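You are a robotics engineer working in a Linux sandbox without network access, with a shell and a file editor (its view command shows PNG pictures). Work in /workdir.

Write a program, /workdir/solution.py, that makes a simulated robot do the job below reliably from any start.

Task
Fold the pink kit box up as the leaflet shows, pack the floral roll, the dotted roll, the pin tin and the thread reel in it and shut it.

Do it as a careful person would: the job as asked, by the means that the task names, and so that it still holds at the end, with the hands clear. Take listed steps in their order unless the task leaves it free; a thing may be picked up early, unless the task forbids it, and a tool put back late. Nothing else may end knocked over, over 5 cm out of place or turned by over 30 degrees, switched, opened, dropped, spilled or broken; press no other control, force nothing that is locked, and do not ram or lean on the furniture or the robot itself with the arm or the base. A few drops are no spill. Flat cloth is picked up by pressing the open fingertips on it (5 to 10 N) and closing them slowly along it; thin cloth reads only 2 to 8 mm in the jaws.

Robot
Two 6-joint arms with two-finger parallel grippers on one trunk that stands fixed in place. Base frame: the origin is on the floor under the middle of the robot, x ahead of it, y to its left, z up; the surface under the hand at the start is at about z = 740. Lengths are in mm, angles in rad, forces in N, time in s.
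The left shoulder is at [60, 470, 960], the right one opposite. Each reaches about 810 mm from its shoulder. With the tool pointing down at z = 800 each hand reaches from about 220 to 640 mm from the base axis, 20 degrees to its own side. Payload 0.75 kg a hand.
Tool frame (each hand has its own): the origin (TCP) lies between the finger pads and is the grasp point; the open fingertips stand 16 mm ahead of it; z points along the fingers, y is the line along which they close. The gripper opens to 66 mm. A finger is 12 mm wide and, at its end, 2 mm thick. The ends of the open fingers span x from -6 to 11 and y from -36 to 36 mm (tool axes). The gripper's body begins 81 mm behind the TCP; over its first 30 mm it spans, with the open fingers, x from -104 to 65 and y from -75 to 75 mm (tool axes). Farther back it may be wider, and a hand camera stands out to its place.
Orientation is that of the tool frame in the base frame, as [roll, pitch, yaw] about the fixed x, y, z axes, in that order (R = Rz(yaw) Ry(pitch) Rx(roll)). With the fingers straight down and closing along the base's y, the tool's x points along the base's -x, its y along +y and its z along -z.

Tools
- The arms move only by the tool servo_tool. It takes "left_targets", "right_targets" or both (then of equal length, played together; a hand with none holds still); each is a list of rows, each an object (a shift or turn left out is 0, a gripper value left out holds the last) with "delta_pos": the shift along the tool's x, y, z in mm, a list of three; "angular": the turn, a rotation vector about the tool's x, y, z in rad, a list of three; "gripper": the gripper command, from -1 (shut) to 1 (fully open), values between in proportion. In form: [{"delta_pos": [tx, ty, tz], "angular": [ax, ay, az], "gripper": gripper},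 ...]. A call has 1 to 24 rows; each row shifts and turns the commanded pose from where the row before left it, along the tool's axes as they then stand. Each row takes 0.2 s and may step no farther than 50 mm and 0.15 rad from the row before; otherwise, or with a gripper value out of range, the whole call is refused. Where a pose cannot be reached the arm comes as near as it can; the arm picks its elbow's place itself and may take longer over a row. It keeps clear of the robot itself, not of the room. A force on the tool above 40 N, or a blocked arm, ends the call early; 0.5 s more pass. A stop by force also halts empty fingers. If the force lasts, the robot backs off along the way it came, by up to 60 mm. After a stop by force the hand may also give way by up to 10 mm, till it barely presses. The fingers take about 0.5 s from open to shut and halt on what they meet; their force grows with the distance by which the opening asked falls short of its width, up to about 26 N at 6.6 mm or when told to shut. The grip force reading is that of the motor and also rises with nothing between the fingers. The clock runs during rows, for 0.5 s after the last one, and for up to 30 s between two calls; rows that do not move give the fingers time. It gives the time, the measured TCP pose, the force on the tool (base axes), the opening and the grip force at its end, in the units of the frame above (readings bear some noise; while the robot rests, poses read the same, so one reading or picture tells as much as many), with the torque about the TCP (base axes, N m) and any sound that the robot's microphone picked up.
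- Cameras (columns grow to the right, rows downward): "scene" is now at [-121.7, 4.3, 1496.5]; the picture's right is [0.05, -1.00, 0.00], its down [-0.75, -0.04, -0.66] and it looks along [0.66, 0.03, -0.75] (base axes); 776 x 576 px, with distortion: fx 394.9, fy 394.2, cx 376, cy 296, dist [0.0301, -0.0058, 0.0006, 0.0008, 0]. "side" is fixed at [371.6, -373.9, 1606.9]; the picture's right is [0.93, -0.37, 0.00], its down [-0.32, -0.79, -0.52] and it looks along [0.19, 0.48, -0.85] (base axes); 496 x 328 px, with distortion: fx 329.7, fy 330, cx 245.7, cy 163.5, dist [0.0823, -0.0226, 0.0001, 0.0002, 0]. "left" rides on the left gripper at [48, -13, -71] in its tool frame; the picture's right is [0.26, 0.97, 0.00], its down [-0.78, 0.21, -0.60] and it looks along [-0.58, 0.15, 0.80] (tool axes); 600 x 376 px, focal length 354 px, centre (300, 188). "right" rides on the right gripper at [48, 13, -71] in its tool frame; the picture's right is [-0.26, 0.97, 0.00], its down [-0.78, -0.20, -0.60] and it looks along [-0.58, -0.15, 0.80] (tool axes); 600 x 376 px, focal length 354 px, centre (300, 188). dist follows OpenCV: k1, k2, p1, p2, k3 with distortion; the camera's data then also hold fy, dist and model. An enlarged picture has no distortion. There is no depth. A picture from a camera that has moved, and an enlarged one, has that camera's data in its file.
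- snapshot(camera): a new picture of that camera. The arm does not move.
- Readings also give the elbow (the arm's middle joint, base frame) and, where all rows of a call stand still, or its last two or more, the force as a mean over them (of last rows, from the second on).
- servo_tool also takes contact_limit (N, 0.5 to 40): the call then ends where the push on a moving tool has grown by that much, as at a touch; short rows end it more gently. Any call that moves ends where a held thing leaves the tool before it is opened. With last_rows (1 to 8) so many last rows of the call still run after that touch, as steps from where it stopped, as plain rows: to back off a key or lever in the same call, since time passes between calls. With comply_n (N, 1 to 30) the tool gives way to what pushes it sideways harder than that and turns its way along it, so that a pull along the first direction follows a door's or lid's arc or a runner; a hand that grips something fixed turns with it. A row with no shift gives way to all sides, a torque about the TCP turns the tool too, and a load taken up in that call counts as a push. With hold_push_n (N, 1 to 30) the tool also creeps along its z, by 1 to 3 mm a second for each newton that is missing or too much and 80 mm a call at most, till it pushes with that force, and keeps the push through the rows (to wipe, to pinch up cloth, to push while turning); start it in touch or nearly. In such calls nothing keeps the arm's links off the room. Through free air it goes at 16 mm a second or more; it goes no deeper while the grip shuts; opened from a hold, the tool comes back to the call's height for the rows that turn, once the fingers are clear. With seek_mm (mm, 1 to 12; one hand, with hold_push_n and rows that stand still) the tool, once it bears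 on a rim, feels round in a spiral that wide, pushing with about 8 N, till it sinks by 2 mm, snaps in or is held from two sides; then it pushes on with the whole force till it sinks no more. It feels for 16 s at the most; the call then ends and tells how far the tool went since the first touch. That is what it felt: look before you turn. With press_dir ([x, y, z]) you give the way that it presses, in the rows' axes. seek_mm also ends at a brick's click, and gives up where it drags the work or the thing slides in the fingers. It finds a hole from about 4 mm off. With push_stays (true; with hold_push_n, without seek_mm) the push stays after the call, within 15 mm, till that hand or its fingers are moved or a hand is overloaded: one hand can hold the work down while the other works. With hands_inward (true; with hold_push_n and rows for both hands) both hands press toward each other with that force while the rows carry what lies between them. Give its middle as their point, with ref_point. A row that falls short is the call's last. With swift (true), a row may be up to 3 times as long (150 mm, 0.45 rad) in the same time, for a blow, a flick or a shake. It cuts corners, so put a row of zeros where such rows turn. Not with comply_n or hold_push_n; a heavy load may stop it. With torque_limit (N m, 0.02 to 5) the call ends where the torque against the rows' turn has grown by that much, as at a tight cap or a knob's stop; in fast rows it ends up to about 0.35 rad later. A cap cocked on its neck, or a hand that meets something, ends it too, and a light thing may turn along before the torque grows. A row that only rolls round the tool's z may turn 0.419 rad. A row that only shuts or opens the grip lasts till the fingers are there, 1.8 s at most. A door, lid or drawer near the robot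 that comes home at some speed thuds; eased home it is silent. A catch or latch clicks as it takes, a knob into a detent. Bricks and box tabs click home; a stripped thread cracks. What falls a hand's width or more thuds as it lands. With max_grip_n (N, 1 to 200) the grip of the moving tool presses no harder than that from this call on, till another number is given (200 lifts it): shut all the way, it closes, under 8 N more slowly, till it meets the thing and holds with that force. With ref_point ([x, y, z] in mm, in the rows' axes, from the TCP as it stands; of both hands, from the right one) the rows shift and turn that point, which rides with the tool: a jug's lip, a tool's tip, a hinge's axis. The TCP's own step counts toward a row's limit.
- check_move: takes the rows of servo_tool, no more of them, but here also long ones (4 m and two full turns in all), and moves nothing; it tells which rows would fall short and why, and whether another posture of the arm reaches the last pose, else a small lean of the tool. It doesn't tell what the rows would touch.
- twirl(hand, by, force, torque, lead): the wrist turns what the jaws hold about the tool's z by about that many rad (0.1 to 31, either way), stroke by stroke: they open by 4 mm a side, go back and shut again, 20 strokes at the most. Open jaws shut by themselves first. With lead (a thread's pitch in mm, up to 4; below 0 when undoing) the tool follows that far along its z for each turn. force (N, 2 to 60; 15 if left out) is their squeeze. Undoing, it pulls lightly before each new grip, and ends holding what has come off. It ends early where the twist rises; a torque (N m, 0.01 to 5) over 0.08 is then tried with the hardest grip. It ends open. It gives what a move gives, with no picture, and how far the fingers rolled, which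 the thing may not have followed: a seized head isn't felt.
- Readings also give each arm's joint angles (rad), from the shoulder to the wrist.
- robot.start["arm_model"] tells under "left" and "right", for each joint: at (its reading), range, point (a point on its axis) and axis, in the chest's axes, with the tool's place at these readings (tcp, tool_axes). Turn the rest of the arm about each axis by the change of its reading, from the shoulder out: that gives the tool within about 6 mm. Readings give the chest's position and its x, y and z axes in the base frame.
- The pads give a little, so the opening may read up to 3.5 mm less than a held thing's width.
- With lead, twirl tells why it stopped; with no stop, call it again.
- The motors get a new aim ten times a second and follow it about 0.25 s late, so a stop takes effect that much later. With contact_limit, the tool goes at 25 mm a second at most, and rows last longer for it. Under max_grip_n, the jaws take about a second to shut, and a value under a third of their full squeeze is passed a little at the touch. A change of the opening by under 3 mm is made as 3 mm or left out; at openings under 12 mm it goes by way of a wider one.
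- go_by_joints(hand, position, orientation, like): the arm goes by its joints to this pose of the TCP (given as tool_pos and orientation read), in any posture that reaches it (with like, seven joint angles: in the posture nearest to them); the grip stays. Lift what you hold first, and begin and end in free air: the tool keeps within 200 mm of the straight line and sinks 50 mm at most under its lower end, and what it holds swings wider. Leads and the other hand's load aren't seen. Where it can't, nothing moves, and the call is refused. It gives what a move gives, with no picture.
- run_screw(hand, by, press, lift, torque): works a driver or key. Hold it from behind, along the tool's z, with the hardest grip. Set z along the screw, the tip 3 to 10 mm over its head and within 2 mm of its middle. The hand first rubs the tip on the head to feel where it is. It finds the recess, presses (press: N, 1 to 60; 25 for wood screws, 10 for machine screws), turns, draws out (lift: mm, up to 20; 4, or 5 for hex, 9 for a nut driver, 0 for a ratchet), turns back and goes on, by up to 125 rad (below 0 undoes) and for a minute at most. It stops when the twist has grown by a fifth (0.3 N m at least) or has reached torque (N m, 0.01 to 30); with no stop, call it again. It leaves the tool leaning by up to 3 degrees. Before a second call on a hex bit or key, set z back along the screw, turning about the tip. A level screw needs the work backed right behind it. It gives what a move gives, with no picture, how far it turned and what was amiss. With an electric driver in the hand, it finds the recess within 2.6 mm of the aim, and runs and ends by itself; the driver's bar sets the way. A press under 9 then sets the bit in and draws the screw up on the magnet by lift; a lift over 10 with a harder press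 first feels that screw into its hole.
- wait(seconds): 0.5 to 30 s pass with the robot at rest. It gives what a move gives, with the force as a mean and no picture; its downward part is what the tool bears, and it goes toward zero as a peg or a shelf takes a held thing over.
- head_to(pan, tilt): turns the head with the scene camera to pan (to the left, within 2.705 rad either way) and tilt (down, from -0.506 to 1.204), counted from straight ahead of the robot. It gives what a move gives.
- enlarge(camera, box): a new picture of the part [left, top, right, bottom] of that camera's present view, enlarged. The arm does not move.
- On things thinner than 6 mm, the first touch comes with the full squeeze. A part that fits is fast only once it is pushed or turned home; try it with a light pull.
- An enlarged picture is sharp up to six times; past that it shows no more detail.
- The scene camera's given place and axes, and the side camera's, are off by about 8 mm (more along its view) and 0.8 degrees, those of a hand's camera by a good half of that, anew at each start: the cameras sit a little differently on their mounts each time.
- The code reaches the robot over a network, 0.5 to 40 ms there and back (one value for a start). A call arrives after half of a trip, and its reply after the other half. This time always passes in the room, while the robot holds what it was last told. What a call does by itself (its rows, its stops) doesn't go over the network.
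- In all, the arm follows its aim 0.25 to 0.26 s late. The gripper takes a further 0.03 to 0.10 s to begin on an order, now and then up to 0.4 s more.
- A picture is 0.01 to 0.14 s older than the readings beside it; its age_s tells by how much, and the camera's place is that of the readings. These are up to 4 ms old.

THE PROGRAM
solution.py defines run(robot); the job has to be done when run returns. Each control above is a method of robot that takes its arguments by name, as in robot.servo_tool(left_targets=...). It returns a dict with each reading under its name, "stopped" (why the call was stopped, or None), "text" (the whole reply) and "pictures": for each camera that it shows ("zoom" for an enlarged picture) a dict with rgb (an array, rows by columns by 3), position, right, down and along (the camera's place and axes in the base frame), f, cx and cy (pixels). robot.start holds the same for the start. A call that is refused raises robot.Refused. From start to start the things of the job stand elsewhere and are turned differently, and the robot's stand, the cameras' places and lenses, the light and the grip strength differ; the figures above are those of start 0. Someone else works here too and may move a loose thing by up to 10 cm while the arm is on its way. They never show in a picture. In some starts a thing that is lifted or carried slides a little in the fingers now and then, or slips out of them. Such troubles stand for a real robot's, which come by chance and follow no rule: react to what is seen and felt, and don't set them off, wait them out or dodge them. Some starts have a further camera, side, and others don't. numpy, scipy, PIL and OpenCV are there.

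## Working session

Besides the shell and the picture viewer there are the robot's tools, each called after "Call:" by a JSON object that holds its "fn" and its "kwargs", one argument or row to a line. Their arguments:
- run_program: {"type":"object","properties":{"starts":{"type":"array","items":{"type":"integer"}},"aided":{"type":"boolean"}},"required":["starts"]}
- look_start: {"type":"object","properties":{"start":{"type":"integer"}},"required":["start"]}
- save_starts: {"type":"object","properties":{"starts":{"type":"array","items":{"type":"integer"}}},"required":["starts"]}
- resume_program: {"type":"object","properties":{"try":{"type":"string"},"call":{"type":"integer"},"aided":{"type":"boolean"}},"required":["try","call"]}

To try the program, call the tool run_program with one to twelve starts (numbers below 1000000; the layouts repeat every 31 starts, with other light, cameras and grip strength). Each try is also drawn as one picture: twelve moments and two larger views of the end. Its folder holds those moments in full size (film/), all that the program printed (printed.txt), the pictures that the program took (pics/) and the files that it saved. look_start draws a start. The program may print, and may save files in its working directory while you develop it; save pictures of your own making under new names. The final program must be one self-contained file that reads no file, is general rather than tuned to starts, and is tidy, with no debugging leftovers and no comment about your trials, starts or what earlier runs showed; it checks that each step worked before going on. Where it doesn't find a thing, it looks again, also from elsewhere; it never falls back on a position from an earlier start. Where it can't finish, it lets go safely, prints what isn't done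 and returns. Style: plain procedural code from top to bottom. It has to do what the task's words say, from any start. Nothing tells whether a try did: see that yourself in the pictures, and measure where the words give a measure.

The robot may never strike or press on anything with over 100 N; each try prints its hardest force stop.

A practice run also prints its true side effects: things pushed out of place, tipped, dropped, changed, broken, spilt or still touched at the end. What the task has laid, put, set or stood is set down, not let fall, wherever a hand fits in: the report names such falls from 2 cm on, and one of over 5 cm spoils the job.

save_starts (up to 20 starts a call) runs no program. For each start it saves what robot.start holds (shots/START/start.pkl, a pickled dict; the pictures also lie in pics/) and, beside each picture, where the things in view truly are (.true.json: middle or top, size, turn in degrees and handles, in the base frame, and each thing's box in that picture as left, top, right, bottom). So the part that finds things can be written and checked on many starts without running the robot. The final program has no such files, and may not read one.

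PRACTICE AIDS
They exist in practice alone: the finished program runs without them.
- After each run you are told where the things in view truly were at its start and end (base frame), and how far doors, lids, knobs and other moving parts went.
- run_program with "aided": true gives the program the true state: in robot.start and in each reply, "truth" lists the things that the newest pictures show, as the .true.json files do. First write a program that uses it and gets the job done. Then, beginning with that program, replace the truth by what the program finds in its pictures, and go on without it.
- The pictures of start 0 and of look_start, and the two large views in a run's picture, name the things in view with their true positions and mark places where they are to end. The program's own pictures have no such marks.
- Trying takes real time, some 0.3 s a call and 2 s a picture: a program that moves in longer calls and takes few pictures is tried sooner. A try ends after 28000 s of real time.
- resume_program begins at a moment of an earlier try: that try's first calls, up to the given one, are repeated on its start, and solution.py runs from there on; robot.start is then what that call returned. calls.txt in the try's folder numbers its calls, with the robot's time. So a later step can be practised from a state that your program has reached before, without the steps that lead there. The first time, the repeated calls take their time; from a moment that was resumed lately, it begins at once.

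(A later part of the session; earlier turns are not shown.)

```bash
    over = [(wall - 12, roll, 35, 30, 0), (89, max(20, roll), 35, 30, 0)]
    over += [x for x in ((89, 45, 35, 26, 0), (89, 75, 32, 14, 0)) if x[1] > roll] + [(89, 108, 25, 10, 0)]
    around = [over[-1], (89, 112, 15, 32, 0), (89, 135, -2, 36, 3), (89, 150, -3, 37, 3)]
    over, around = ([roll_step(*x) for x in through(way, [5, 8, 5, 5])] for way in (over, around))
    before = over[0][0] + along(0, -22, 0), over[0][1]
    travel(h, before, width=50)
    play({h: line(before, over[0], 12)}, 1, max_grip_n=200)
    trim(h)
    play({h: over}, 3)
    note(h, 'over')  #D
    play({h: around}, 1)
    note(h, 'around')  #D
    play({h: [straddle(-78.5, 10, lean, 26, -1, (2, -3)) for lean in (-5, -7)]}, 2)
    play({h: [straddle(-78.5, 10, -7, w, -1, (2, 0), w - 8) for w in (22, 18, 15, 8)]}, 2)
    note(h, 'pinched')  #D
    play({h: [straddle(-78.5, 10, 0, 10, -1, (2, -4))]}, 4, max_grip_n=6)
    play({h: [straddle(-78.5, 10, 0, 10, -1, width=24)]}, 3, max_grip_n=200)
    note(h, 'eased')  #D
    play({h: [straddle(-73, z, lean, 0, 1, width=50) for z, lean in ((12, 0), (12, 0), (25, 0), (45, 5), (70, 10), (100, 10))]})
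    lift_off('left', 90, 36)


def look_at_front(ranges, hands=('right',)):
    look(dict(zip(FRONT, ranges)), hands)
    return [S.ang[name] for name in FRONT]


def fold_front():
    """Lift the front's edge, scoop the front wall up, and roll the inner wall in till its tabs click."""
    bring_to_station()
    shunned = []
    for _ in range(16):
        wall, top, inner = (S.ang[name] for name in FRONT)
        if wall > 82 and top + inner > 168:
            return park()
        if wall > 30:
            checkpoint('raised%d' % _)  #D
            S.ang.update(zip(FRONT, (90, 85, 95) if attempt(roll_front) and S.clicks else (60, 50, 40)))
            S.bent |= set(SIDES)
            look_at_front([(30, 100), (0, 110), (0, 110)])
        elif 51 * np.sin(rad(wall + top)) + 45 * np.sin(rad(wall)) + 44 * np.sin(rad(inner)) > 3.5:
            attempt(scoop_front)
            look_at_front([(0, 90), (0, 40), (0, 30)])
        else:
            park('left')
            attempt(stroke, 'right', 'wall top', 32, 8, shunned)
            S.bent |= set(FRONT)
            look({'wall top': (0, 24)}, ['right'])
        bring_to_station(24)
    raise Unfinished('the front wall would not lock')


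def fold_wings():
    """The wings must stand in past upright. The flap stays half open, so that it will press on the front wall."""
    bring_to_station()
    for name in ('left lid wing', 'right lid wing'):
        raise_panel(name, 92, 100)
    raise_panel('lid flap', 44, 54)
    park()


E
cat > g_lid.py <<'E'
# ---------------------------------------------------------------- the lid

def flap_grip(grip, wall, lid, r=20, width=None):
    """The jaws across the lid's flap, r from its crease."""
    u, lean, flip = grip
    F, t = placed('lid flap', {'back wall': wall, 'lid': lid})
    z, y = F @ [np.sin(rad(lean)), -np.cos(rad(lean)), 0], flip * F[:, 2]
    return touch(t + F @ [u, 264.7 + r, 0], np.stack([np.cross(y, z), y, z], 1), width=width)


def lid_push(wall, lid, r, w, force):
    """The left hand's rear fingertip on the outside of the lid, r from its crease."""
    F, t = placed('lid', {'back wall': wall, 'lid': lid})
    yaw, tip = deg(S.box[2]), TIP + [0, w / 2 + 2.5 * (wall + lid > 128), 0]
    return touch(t + F @ [15, 121.4 + r, -CARD / 2], down(yaw, 52, yaw - 90), force * F[:, 2], w, tip)


def corner_grip(lid, r=52, lean=None, w=None, force=3.):
    """The left hand's front fingertip on the lid, r from its crease, and its rear one behind the back wall."""
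    F, t = placed('lid', {'back wall': 90, 'lid': lid}, np.zeros(3))
    _, v, z = t + F @ [0, 121.4 + r, -CARD / 2] - TABLE * UP
    if lean is None:
        lean, w = azimuth((78 - v, z - 36)), np.hypot(78 - v, z - 36)
    yaw = deg(S.box[2])
    return touch(spot(15, v, z), down(yaw, lean, yaw - 90), force * along(*F[:, 2]), w, TIP - [0, w / 2 + 1, 0])


def front_finger(v, z, lean=58, force=(0, 0)):
    """The right hand in front of the box, its shut fingers pointing at it; their upper edge ends at v, z."""
    yaw = deg(S.box[2])
    return touch(spot(-15, v, z), down(yaw, lean, yaw + 90), along(0, *force), 0, TIP + [0, 2.5, 0])


def hold_front():
    travel('right', front_finger(-58, 60), 130, 0, 1)
    trim('right')
    play({'right': [front_finger(-58, 54)] + [front_finger(-58, 51, force=(0, -f)) for f in (0, 7, 14, 21)]}, 1)


def lift_lid():
    """Lift the lid by its flap, so that it stays high enough for a finger to get under it."""
    h, way = 'left', through([(S.ang['back wall'], S.ang['lid']), (S.ang['back wall'] + 10, 6), (58, 12)], [4, 4])
    grips = [(u, lean, flip) for u in (-20, 0, 20, -40) for lean in (0, 15, 30) for flip in (1, -1)]
    grip = min(grips, key=lambda g: strain(h, [flap_grip(g, *x) for x in way[::4]]) + g[1] / 20 + abs(g[0]) / 100)
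    grip_card(h, flap_grip(grip, *way[0], 55), flap_grip(grip, *way[0]))
    play({h: [flap_grip(grip, *x) for x in way]}, 1)
    call('wait', seconds=4)
    rest = 58 * S.keep - 6, 2
    play({h: [flap_grip(grip, *x) for x in through([way[-1], rest], [6, 6])]})
    play({h: [flap_grip(grip, *rest, r, 40) for r in (20, 20, 20, 35, 55, 75)]})


def swing_lid():
    """Push the lid over from behind, then take its corner with the back wall between the fingers, half shut."""
    h, wall, lid = 'left', S.ang['back wall'], S.ang['lid']
    if wall + lid < 60:
        way = [(wall - 6, lid, 185, 65, 0), (wall - 6, lid, 125, 65, 0), (wall + 10, lid, 125, 65, 2), (75, 12, 125, 65, 2), (90, 20, 125, 65, 2)]
    else:
        way = [(wall - 18, lid, 185, 65, 0), (wall - 12, lid, 125, 65, 0), (90, min(lid, 45), 125, 65, 2)]
    way += [(90, 45, 120, 65, 2), (90, 46, 56, 65, 3), (90, 46, 56, 44, 3)][:2]
    path = [lid_push(*x) for x in through(way, [5, 5, 15])]
    corner = [corner_grip(*x) for x in through([(46, 118, 38, 65), (52, 80, 30, 65), (60, 52, 23, 65), (60, 52, 36, 65)], [4, 8, 5, 15])]
    travel(h, path[0], 160 if wall + lid < 60 else 290, 65, 1)
    trim(h)
    play({h: path}, 1)
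    peek('lid')  #D
    play({h: corner + [corner_grip(60)]}, 1)


def tuck_flap():
    """The right hand comes over the flap and draws it in behind the front wall; the left presses the lid home."""
    h, lag = 'right', np.clip(S.ang['back wall'] + S.ang['lid'] - 150, -8, 10)
    leave = [front_finger(-58, 51, force=(0, -10)), front_finger(-58, 51), front_finger(-75, 58), front_finger(-100, 62)]
    play({h: leave + [front_finger(*x) for x in ((-114, 80, 50), (-112, 110, 40), (-92, 118, 32), (-81, 112, 28))]}, 1)
    trim(h)
    play({'left': [corner_grip(68 - lag)]}, 1)
    peek('lid flap')  #D
    for v, z, force in ((-81, 88, (.5, -1)), (-72, 72, (3, -1)), (-64, 60, (4, -1)), (-63, 53, (5, 0))):
        goal = front_finger(v, z, 28, force)
        play({h: line(aimed(h), goal, 4, goal[2])}, 1)
        note(h, 'draw')  #D
    for lid, force in ((74, 6), (78, 10)):
        play({'left': [corner_grip(lid - lag, force=force)]}, 2)
        note(h, 'lower')  #D
    play({h: [front_finger(v, z, 28, (f, 0)) for v, z, f in ((-63, 53, 2), (-68, 54, 0), (-82, 60, 0), (-110, 75, 0), (-140, 110, 0))]})
    press_lid()


def press_lid():
    for lid, force in ((82, 10), (86, 10), (90, 14), (90, 19)):
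        play({'left': [corner_grip(lid, force=force)]}, 2)
    note('left', 'pressed')  #D
    call('wait', seconds=12)
    play({'left': [corner_grip(90, 52, 10, 65, force) for force in (12, 6, 0)]}, 1)
    lift_off('left', 190)


def close_lid():
    hold_front()
    for _ in range(3):
        if S.ang['back wall'] + S.ang['lid'] < 14:
            lift_lid()
            look({'back wall': (0, 50)}, ['left'])
    checkpoint('lifted')  #D
    swing_lid()
    S.ang.update({'back wall': 90, 'lid': 62})
    look({'lid': (40, 85)})
    checkpoint('half')  #D
    tuck_flap()
    S.ang.update({'back wall': 88, 'lid': 93, 'lid flap': 85})


def shut_lid():
    S.bent |= {'back wall', 'lid', 'lid flap'}
    for _ in range(4):
        attempt(close_lid)
        park(height=260)
        call('wait', seconds=5)
        look({'lid': (0, 104), 'back wall': (0, 100)}, ['right'])
        if S.ang['back wall'] > 80 and S.ang['back wall'] + S.ang['lid'] > 174:
            return
    raise Unfinished('the lid would not stay shut')


E
cat > y_run.py <<'E'
# ---------------------------------------------------------------- the job

def begin(robot):
    S.robot, S.r, S.clicks, S.carrying = robot, robot.start, 0, False
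    S.cal, S.knowledge = np.zeros(30), np.diag(DOUBT ** -2.)
    S.box, S.ang, S.bent = np.array([400., 250., 0.]), dict.fromkeys(NAMES, 0.), set()
    S.keep = .6         # the share of a fold that the card keeps when it is let go
    S.leaflet, S.things = (np.inf, 0., 0.), {}
    S.cmd, S.aim, S.way, S.wrench, S.trim, S.seat = {}, {}, {}, {}, {}, {}
    for h in HANDS:
        (p, R), picture = pose(h), robot.start['pictures'][h]
        S.seat[h] = R.T @ (picture['position'] - p), R.T @ axes_of(picture)
    take_over()


STEPS = [(survey, 'finding the box'), (fold_sides, 'raising the sides'), (fold_ears, 'turning the ears in'),
         (fold_front, 'folding the front wall'), (fold_wings, "folding the lid's wings and flap"),
         (pack, 'packing the things'), (shut_lid, 'shutting the lid')]


def run(robot):
    begin(robot)
    for k, (work, _) in enumerate(STEPS):
        try:
            work()
            checkpoint(work.__name__)  #D
        except (Unfinished, Stopped) as why:
            back_off()
            print('Gave up, as %s. Not done: %s.' % (why, ', '.join(text for _, text in STEPS[k:])))
            return
    print('The box is folded, packed and shut.')


E
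cat >> z_dbg.py <<'E'
PEEK = 1
def true_thing(name, x):
    t = G.truth.get(name)
    return '(%+.0f %+.0f %+.0f z%.0f tilt %s)' % (*(x[:2] - t['centre'][:2]), (x[2] - t['yaw']) % 180 - 90, t['centre'][2], t['tilt']) if t else ''
def boxed(p): return (p - spot(0, 0)) @ rz(S.box[2])
def show(h, tag, side, foot, az):
    p, R = pose(h); out = heading(az); t = deg(np.arcsin(R[:, 2] @ out)); I = footing(h, side, az, t) - foot; f = -np.array(S.r[h + '_force'])
    debug('   %s | t%.1f w%.1f g%.0f l%.0f z%.0f I(%.1f %.1f) foot %.1f' % (tag, t, opening(h), S.r[h + '_gripper_force'], -f @ out, -f[2], I @ out, I[2], foot[2] - 743))
def peek(name):
    if not PEEK or not S.robot.start.get('truth'): return
    F, t = placed(name); c = t + F[:, :2] @ PANELS[name][1]
    px = project(S.scene, c); a = 95 * S.scene.focal[0] / norm(c - S.scene.p)
    call('enlarge', camera='scene', box=[int(max(0, px[0] - 1.35 * a)), int(max(0, px[1] - a)), int(px[0] + 1.35 * a), int(px[1] + a)])
    debug('     peek c%d' % G.calls, ' '.join('%s=%.0f' % (short(k), t['now']) for k, t in sorted(G.truth.items()) if abs(t.get('now', 0)) > .9))
def note(h, tag):
    p, R = pose(h); debug('   %s w%.1f g%.0f F' % (tag, opening(h), S.r[h + '_gripper_force']), np.array(S.r[h + '_force']), 'off', p - aimed(h)[0], 'tip', boxed(p + R @ TIP))
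    peek('wall top' if S.ang['lid flap'] < 20 else 'lid flap')
E
python3 mk.py lib; grep -n "lid_push\|way=through" ../dev/e36.py | cut -c1-260; grep -n -A3 "way=through" ../runs/055_start23/solution.py | tail -5 | cut -c1-260
```

```text
5:    way=through([(a-6,b,185,52,65,0),(a-6,b,125,52,65,0),(a+10,b,125,52,65,2),(75,12,125,52,65,2),(90,20,125,52,65,2),(90,45,120,52,65,2),(90,46,56,52,65,3),(90,46,56,44,65,3)],[5,5,15,5,10])
6:    path=[lid_push(*x,u=15) for x in way]
964:    way=through([(a-6,b,185,52,65,0),(a-6,b,125,52,65,0),(a+10,b,125,52,65,2),(75,12,125,52,65,2),(90,20,125,52,65,2),(90,45,120,52,65,2),(90,46,56,52,65,3),(90,46,56,44,65,3)],[5,5,15,5,10])
965-    path=[lid_push(*x,u=15) for x in way]
966-    corner=[corner_grip(*x) for x in through([(46,118,38,65),(52,80,30,65),(60,52,23,65),(60,52,36,65)],[4,8,5,15])]+[corner_grip(60,52)]
967-    print(strain(h,path+corner),min(gap(h,x,aimed('right')) for x in path+corner))
```

```bash
cd /workdir; ls; ls src; wc -l src/*.py; cat src/mk.py; cat src/a_core.py
```

```text
dev
geo.py
m.png
pics
rect.py
runs
shots
solution.py
src
start0
summ.py
a_core.py
b_box.py
built.py
c_see.py
d_things.py
e_fold.py
f_two.py
g_lid.py
ld.py
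mk.py
o1.py
o2.py
o3.py
t1.py
y_run.py
z_dbg.py
   399 src/a_core.py
   127 src/b_box.py
  1765 src/built.py
   329 src/c_see.py
   247 src/d_things.py
   265 src/e_fold.py
   188 src/f_two.py
   124 src/g_lid.py
     9 src/ld.py
    10 src/mk.py
    13 src/o1.py
    11 src/o2.py
    11 src/o3.py
     6 src/t1.py
    33 src/y_run.py
    53 src/z_dbg.py
  3590 total
"""mk.py [extra.py] [ck.pkl] [final]  -> ../solution.py"""
import sys,glob,base64,zlib,ast,re
final='final' in sys.argv
files=sorted(glob.glob('/workdir/src/[a-y]_*.py'))+([] if final else ['/workdir/src/z_dbg.py'])+[a for a in sys.argv[1:] if a.endswith('.py')]
src=''.join(open(f).read() for f in files)
if final: src=''.join(l for l in src.splitlines(True) if not l.rstrip().endswith('#D')).rstrip()+'\n'
for a in sys.argv[1:]:
    if a.endswith('.pkl'): src+='BLOB=%r\n'%base64.b64encode(zlib.compress(open(a,'rb').read()))
    if '=' in a: src+=a+'\n'
ast.parse(src); open('/workdir/src/built.py' if 'lib' in sys.argv else '/workdir/solution.py','w').write(src)
"""Fold the pink kit box, pack the four things in it and shut it.

Lengths are in mm and forces in N. Joint angles and the box's yaw are in rad, all other angles in degrees.
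The box's own axes are u (along its front) and v (from its front to its back)."""
import re
from types import SimpleNamespace

import cv2
import numpy as np
from scipy import ndimage as ndi
from scipy.linalg import block_diag
from scipy.optimize import least_squares
from scipy.spatial.transform import Rotation

rad, deg = np.radians, np.degrees
S = SimpleNamespace()       # what is known of the robot and the room


class Unfinished(Exception):
    """A step of the job could not be done."""


class Stopped(Exception):
    """A motion did not go as planned."""


# ---------------------------------------------------------------- geometry

UP = np.array([0., 0., 1.])
TABLE = 740.


def rotv(w):
    return cv2.Rodrigues(np.asarray(w, float))[0]


def logv(R):
    return Rotation.from_matrix(R).as_rotvec()


def ry(a):
    c, s = np.cos(a), np.sin(a)
    return np.array([[c, 0, s], [0, 1, 0], [-s, 0, c]])


def rz(a):
    c, s = np.cos(a), np.sin(a)
    return np.array([[c, -s, 0], [s, c, 0], [0, 0, 1]])


def wrap(a):
    return (a + np.pi) % (2 * np.pi) - np.pi


def norm(v):
    return np.linalg.norm(v, axis=-1)


def heading(az):
    return np.array([np.cos(rad(az)), np.sin(rad(az)), 0])


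def azimuth(v):
    return deg(np.arctan2(v[1], v[0]))


def down(yaw, tilt=0., toward=0.):
    """Fingers down, closing along the azimuth yaw + 90, then tipped to point toward an azimuth."""
    return rotv(rad(tilt) * heading(toward - 90)) @ rz(rad(yaw)) @ np.diag([-1., 1, -1])


def ramp(a, b, pace):
    return np.linspace(a, b, int(abs(b - a) / pace) + 2)[1:]


def through(points, pace):
    """Fill in a list of parameter rows; pace is the largest change per row for each parameter."""
    points = np.array(points, float)
    rows = [points[0]]
        n = int(np.max(abs(b - a)[:len(pace)] / pace)) + 1
        rows += [a + (b - a) * k / n for k in range(1, n + 1)]
    return rows


# ---------------------------------------------------------------- the arms

HANDS = ('left', 'right')
SIGN = {'left': 1, 'right': -1}
UPPER, FORE, HAND, CRANK = 305.94, 300.0, 199.8, 0.1974
LIMITS = np.array([[-3.05, 3.05], [-1.81, 1.22], [0.035, 3.10], [-3.05, 3.05], [-1.83, 2.19], [-3.05, 3.05]])
GAIN = np.array([85, 250, 220, 45, 70, 20.])        # joint stiffness, N m / rad
PLATE_X, PLATE_Z = 175., 860.                       # front edge of the plate that carries the arms
TIP = np.array([2.5, 0, 16.])                       # between the fingertips, in the tool frame
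NO_FORCE = np.zeros(6)
IMPOSSIBLE = 10.                                    # a cost from here on rules a choice out
HULL = np.array([[15, 76, -74], [-15, 76, -74], [15, -76, -74], [-15, -76, -74], [0, 76, -99], [0, -76, -99], [62, 0, -82],
                 [-105, 21, -115], [-105, -21, -115], [-80, 0, -96], [30, 0, -200], [-30, 0, -200], [0, 30, -200], [0, -30, -200]])
PALM = np.array([[0, 55, -87, 27], [0, -55, -87, 27], [0, 0, -87, 30], [50, 0, -82, 22], [-82, 0, -117, 36], [-40, 0, -115, 30],
                 [0, 0, -120, 48], [0, 0, -165, 45], [0, 0, -205, 45]])

# The calibration vector: per hand six joint offsets and its camera's shift and turn, then those of the scene camera.
FIRST = {'left': 0, 'right': 12, 'scene': 24}
DOUBT = np.r_[([.03] * 6 + [3.5, 3.5, 8] + [.006] * 3) * 2, 6, 6, 12, [.01] * 3]


def other(h):
    return 'left' if h == 'right' else 'right'


def shoulder(h):
    return np.array([60., 470. * SIGN[h], 960.])


def offset(h):
    return S.cal[FIRST[h]:FIRST[h] + 6]


def links(h, q):
    """Tool position and rotation, elbow and wrist for the joint angles q."""
    F = rz(q[0]) @ ry(q[1] + q[2])
    R = F @ rz(q[3]) @ ry(q[4]) @ rz(q[5])
    elbow = shoulder(h) + UPPER * (rz(q[0]) @ ry(q[1] + CRANK))[:, 2]
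    wrist = elbow + FORE * F[:, 2]
    return wrist + HAND * R[:, 2], R, elbow, wrist


def fk(h, q):
    return links(h, q)[:2]


def jacobian(h, q):
    p, R, e, w = links(h, q)
    s, A = shoulder(h), rz(q[0])
    F = A @ ry(q[1] + q[2])
    axes = np.array([UP, A[:, 1], A[:, 1], F[:, 2], (F @ rz(q[3]))[:, 1], R[:, 2]])
    return np.c_[np.cross(axes, p - np.array([s, s, e, w, w, w])), axes].T


def ik(h, p, R, seed=None):
    """Joint angles for a pose: nearest to the seed, or with the wrist unwound."""
    d = p - HAND * R[:, 2] - shoulder(h)
    waist = np.arctan2(d[1], d[0])
    bend = np.arccos(np.clip((d @ d - UPPER ** 2 - FORE ** 2) / (2 * UPPER * FORE), -1, 0.995))
    lift = np.arctan2(np.hypot(d[0], d[1]), d[2]) - np.arctan2(FORE * np.sin(bend), UPPER + FORE * np.cos(bend))
    M = (rz(waist) @ ry(lift + bend)).T @ R
    w = np.array([np.arctan2(M[1, 2], M[0, 2]), np.arccos(np.clip(M[2, 2], -1, 1)), np.arctan2(M[2, 1], -M[2, 0])])
    if seed is not None:
        both = [seed[3:] + wrap(x - seed[3:]) for x in (w, w * [1, -1, 1] + [np.pi, 0, np.pi])]
        w = min(both, key=lambda x: np.abs(x - seed[3:]).sum())
    return np.r_[waist, lift - CRANK, bend + CRANK, w]


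def strain(h, poses):
    """How awkward a run of poses is for an arm; impossible where it is out of reach or meets the plate or the leaflet."""
    q, worst = None, 0.
    front, right, left = S.leaflet
    for p, R in (x[:2] for x in poses):
        q = ik(h, p, R, q)
        reach = norm(p - HAND * R[:, 2] - shoulder(h))
        x, y, z = (p + HULL @ R.T).T
        inside = max(np.minimum(PLATE_X - x, PLATE_Z + 15 - z).max(), np.min([x - front, y - right, left - y], 0).max(), reach - 597)
        beyond = max(np.max(LIMITS[:, 0] + .08 - q), np.max(q - LIMITS[:, 1] + .08), .12 - q[4], inside / 100)
        worst = max(worst, IMPOSSIBLE + beyond if beyond > 0 else abs(q[5]) + max(0, reach - 560) / 20)
    return worst


def balls(h, q, width=0., fingers_only=False):
    """An arm as a set of balls: middle and radius."""
    p, R, e, w = links(h, q)
    hand = [[TIP[0], side * (width / 2 + 1 + .22 * s), TIP[2] - s, 7 + .33 * s] for s in (3, 13, 25, 40, 58) for side in (1, -1)]
    hand = np.array(hand) if fingers_only else np.vstack([hand, PALM])
    arm = [np.r_[a + (b - a) * t, 42] for a, b in ((w, e), (e, shoulder(h))) for t in np.linspace(.15, 1, 7) if not fingers_only]
    return np.vstack([np.c_[p + hand[:, :3] @ R.T, hand[:, 3]]] + arm)


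def gap(h, poses):
    """The least room that a run of poses leaves to the other arm."""
    theirs = balls(other(h), S.aim[other(h)] + offset(other(h)), opening(other(h)))
    mine = np.vstack([balls(h, ik(h, *x[:2])) for x in poses])
    return np.min(norm(mine[:, None, :3] - theirs[:, :3]) - mine[:, 3:] - theirs[:, 3])


def joints(h):
    """The six joint readings, made to agree with the finer reading of the tool's position."""
    s = -SIGN[h]
    q = np.array(S.r[h + '_joint angles'])[[0, 1, 3, 4, 5, 6]] * [s, 1, 1, s, 1, s]
    return q + np.linalg.pinv(jacobian(h, q)[:3]) @ (S.r[h + '_tool_pos'] - fk(h, q)[0])


def pose(h):
    """Where the tool is."""
    return fk(h, joints(h) + offset(h))


def aimed(h):
    """Where the tool was last meant to be."""
    return fk(h, S.aim[h] + offset(h))


def opening(h):
    return S.r[h + '_opening']


def lead(h, q, way, wrench):
    """How far the command must run ahead of soft joints, for friction, sag and a wanted wrench."""
    (p, R, e, w), J, s = links(h, q), jacobian(h, q), shoulder(h)
    pivots, sag = np.array([s, s, e, w, w, w]), np.zeros(6)
    for last, mass, at in ((1, .8, s + (e - s) * .65), (3, .9, (e + w) / 2), (5, .75, p + R @ [-15, 0, -115])):
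        sag[:last + 1] += np.sum(J[3:].T * np.cross(at - pivots, [0, 0, -9.81e-3 * mass]), 1)[:last + 1]
    friction = way * ([5, 4, 7.5, 2.5, 1.8, 4.3] + abs(sag) * [0, 1.15, .2, 0, 0, 0])
    return (friction - sag * [0, 2.6, 3.4, 10, 12, 0] + [0, 0, 0, 0, 2, 0] + J.T @ wrench / GAIN) / 1000


# ---------------------------------------------------------------- motion

def call(name, **arguments):
    try:
        reply = getattr(S.robot, name)(**arguments)
    except S.robot.Refused as refusal:
        debug('REFUSED', name, refusal)  #D
        raise Stopped(str(refusal))
    listen(name, reply)  #D
    if 'left_tool_pos' in reply:
        S.r = reply
    S.clicks += str(reply.get('heard')).count('click')
    return reply


def take_over():
    """Plan on from where the arms are, and make that their own commanded pose."""
    for h in HANDS:
        S.aim[h], S.cmd[h] = joints(h), joints(h)
        S.way[h], S.wrench[h], S.trim[h] = np.zeros(6), NO_FORCE, np.zeros(3)
    for h in HANDS:
        q = S.aim[h] + lead(h, S.aim[h], S.way[h], NO_FORCE)
        p, R = fk(h, q)
        try:
            call('go_by_joints', hand=h, position=p.tolist(), orientation=Rotation.from_matrix(R).as_euler('xyz').tolist(),
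                 like=list(S.r[h + '_joint angles']))
            S.cmd[h] = q
        except Stopped:
            pass


def step(p, R, wrench=NO_FORCE, width=None):
    """One row of a path: a tool pose, the wrench that the tool is to exert there, and the jaws' opening."""
    return np.asarray(p, float), R, wrench, width


def touch(at, R, force=(0, 0, 0), width=None, tip=TIP):
    """The step that has a point of the tool at a place, exerting a force."""
    return step(at - R @ tip, R, np.r_[force, np.cross(R @ tip, force)], width)


def command(h, row):
    """The joint angles to command for a step."""
    p, R, wrench, _ = row
    q = ik(h, p, R, S.aim[h] + offset(h)) - offset(h)
    change = q - S.aim[h]
    if wrench.any():
        load = np.clip(jacobian(h, q).T @ wrench / 2000, -1, 1)
        S.way[h] = np.clip(load + change / .002, np.maximum(load, 0) - 1, np.minimum(load, 0) + 1)
    else:
        S.way[h] = np.clip(S.way[h] + change / 4e-4, -1, 1)
    S.aim[h], S.wrench[h] = q, wrench
    q = ik(h, p + S.trim[h], R, q + offset(h)) - offset(h)
    return q + lead(h, q, S.way[h], wrench)


def rows_for(paths, still):
    """The rows of servo_tool for a path of one hand or both, and the step that each row belongs to."""
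    rows, steps = {h: [] for h in paths}, []
    for i in range(max(map(len, paths.values())) + still):
        wanted = {h: path[min(i, len(path) - 1)] for h, path in paths.items()}
        moves = {}
        for h in paths:
            p0, R0 = fk(h, S.cmd[h])
            S.cmd[h] = command(h, wanted[h])
            p1, R1 = fk(h, S.cmd[h])
            moves[h] = R0.T @ (p1 - p0), logv(R0.T @ R1)
        parts = int(max(max(norm(d) / 49, norm(w) / .147) for d, w in moves.values())) + 1
        steps += [i] * parts
        for h, (d, w) in moves.items():
            for k in range(parts):
                rows[h].append({'delta_pos': (rotv(-w * k / parts) @ d / parts).tolist(), 'angular': (w / parts).tolist()})
            if wanted[h][3] is not None:
                rows[h][-parts]['gripper'] = float(np.clip(wanted[h][3] / 33 - 1, -1, 1))
    return rows, steps


def play(paths, still=0, resumes=4, **options):
    """Run a path for one hand or both. Card that comes away from between the fingers is no reason to stop."""
    audit(paths)  #D
    rows, steps = rows_for(paths, still)
    for i in range(0, len(steps), 24):
        why = call('servo_tool', **{h + '_targets': rows[h][i:i + 24] for h in rows}, **options)['stopped']
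        if not why:
            continue
        debug('STOP', why)  #D
        rest, trims = {h: [step(*aimed(h), S.wrench[h])] for h in HANDS}, dict(S.trim)
        take_over()
        row = re.search(r'row (\d+)', why)
        if 'held thing' not in why or S.carrying or not row or not resumes:
            raise Stopped(why)
        done = steps[min(i + int(row[1]), len(steps) - 1)]
        rest.update({h: path[min(done, len(path) - 1):] for h, path in paths.items()})
        S.trim = trims
        return play(rest, still, resumes - 1, **options)
    for h in rows:
        (p, R), (p1, R1) = pose(h), aimed(h)
        if norm(p1 - p) > 40 or norm(logv(R.T @ R1)) > .25:
            debug('ASTRAY', h, p, p1)  #D
            take_over()
            raise Stopped('the arm did not follow')


def line(a, b, pace=35., wrench=NO_FORCE):
    w = logv(a[1].T @ b[1])
    n = int(max(norm(b[0] - a[0]) / pace, norm(w) / .12)) + 1
    return [step(a[0] + (b[0] - a[0]) * t, a[1] @ rotv(w * t), wrench) for t in np.arange(1, n + 1) / n]


def go(h, goal, pace=35., still=0):
    play({h: line(aimed(h), goal, pace)}, still)


def jaws(h, width, still=2, **options):
    play({h: [step(*aimed(h), S.wrench[h], width)]}, still, **options)


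def route(h, goal, height, width):
    """A path up to a free height, across with the wrist unwinding, and down to the goal."""
    here, (p, R) = aimed(h), goal[:2]
    a, b = np.r_[here[0][:2], max(TABLE + height, here[0][2])], np.r_[p[:2], max(TABLE + height, p[2])]
    qa, qb = ik(h, a, here[1], S.aim[h] + offset(h)), ik(h, b, R)
    n = int(max(norm(b - a) / 42, norm((qb - qa)[3:]) / .135)) + 1
    across = [step(a + (b - a) * t, fk(h, qa + (qb - qa) * t)[1], width=width) for t in np.arange(1, n + 1) / n]
    return line(here, (a, here[1])) + across + line((b, R), (p, R), 30)


def travel(h, goal, height=110., width=None, still=0):
    S.trim[h] = np.zeros(3)
    play({h: route(h, goal, height, width)}, still)


def trim(h):
    """Take up what the tool lacks of its aim in free air."""
    S.trim[h] = S.trim[h] + np.clip(aimed(h)[0] - pose(h)[0], -6, 6)


def raised(goal, rise):
    return goal[0] + rise * UP, goal[1]


def lift_off(h, rise=80, width=None):
    """Take the load off, open the jaws if told, and rise."""
    p, R = aimed(h)
    unload = [step(p, R, S.wrench[h] * k) for k in (.6, .3, 0)] + [step(p, R, width=width)] * (3 if width else 0)
    play({h: unload + line((p, R), (p + rise * UP, R), 20)})


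def back_off():
    """After a stop: each hand that is down at the work lets go and draws back."""
    S.carrying = False
    for h in HANDS:
        for _ in range(3):
            try:
                p, R = aimed(h)
                if p[2] < TABLE + 100:
                    play({h: [step(p, R, width=min(66, opening(h) + 18))]}, 2, max_grip_n=200)
                    go(h, (p - 25 * R[:, 2], R), 10)
                    go(h, (np.r_[(p - 25 * R[:, 2])[:2], TABLE + 125], R), 15)
                break
            except Stopped:
                pass


def attempt(action, *arguments):
    """Make a move, and back off if it is stopped. Tells whether it ran through."""
    try:
        action(*arguments)
        return True
    except Stopped:
        debug('FAILED', action.__name__, sys.exc_info()[1])  #D
        back_off()
        return False


def park(*hands, height=110.):
    """Put hands aside, out of each other's way and out of the scene camera's view."""
    goals = {h: (np.array([310., 440. if h == 'left' else -330., 930.]), down(0)) for h in hands or HANDS}
    paths = {h: route(h, goal, height, 66) for h, goal in goals.items() if norm(aimed(h)[0] - goal[0]) > 15}
    for h in paths:
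        S.trim[h] = np.zeros(3)
    if paths:
        play(paths)
```

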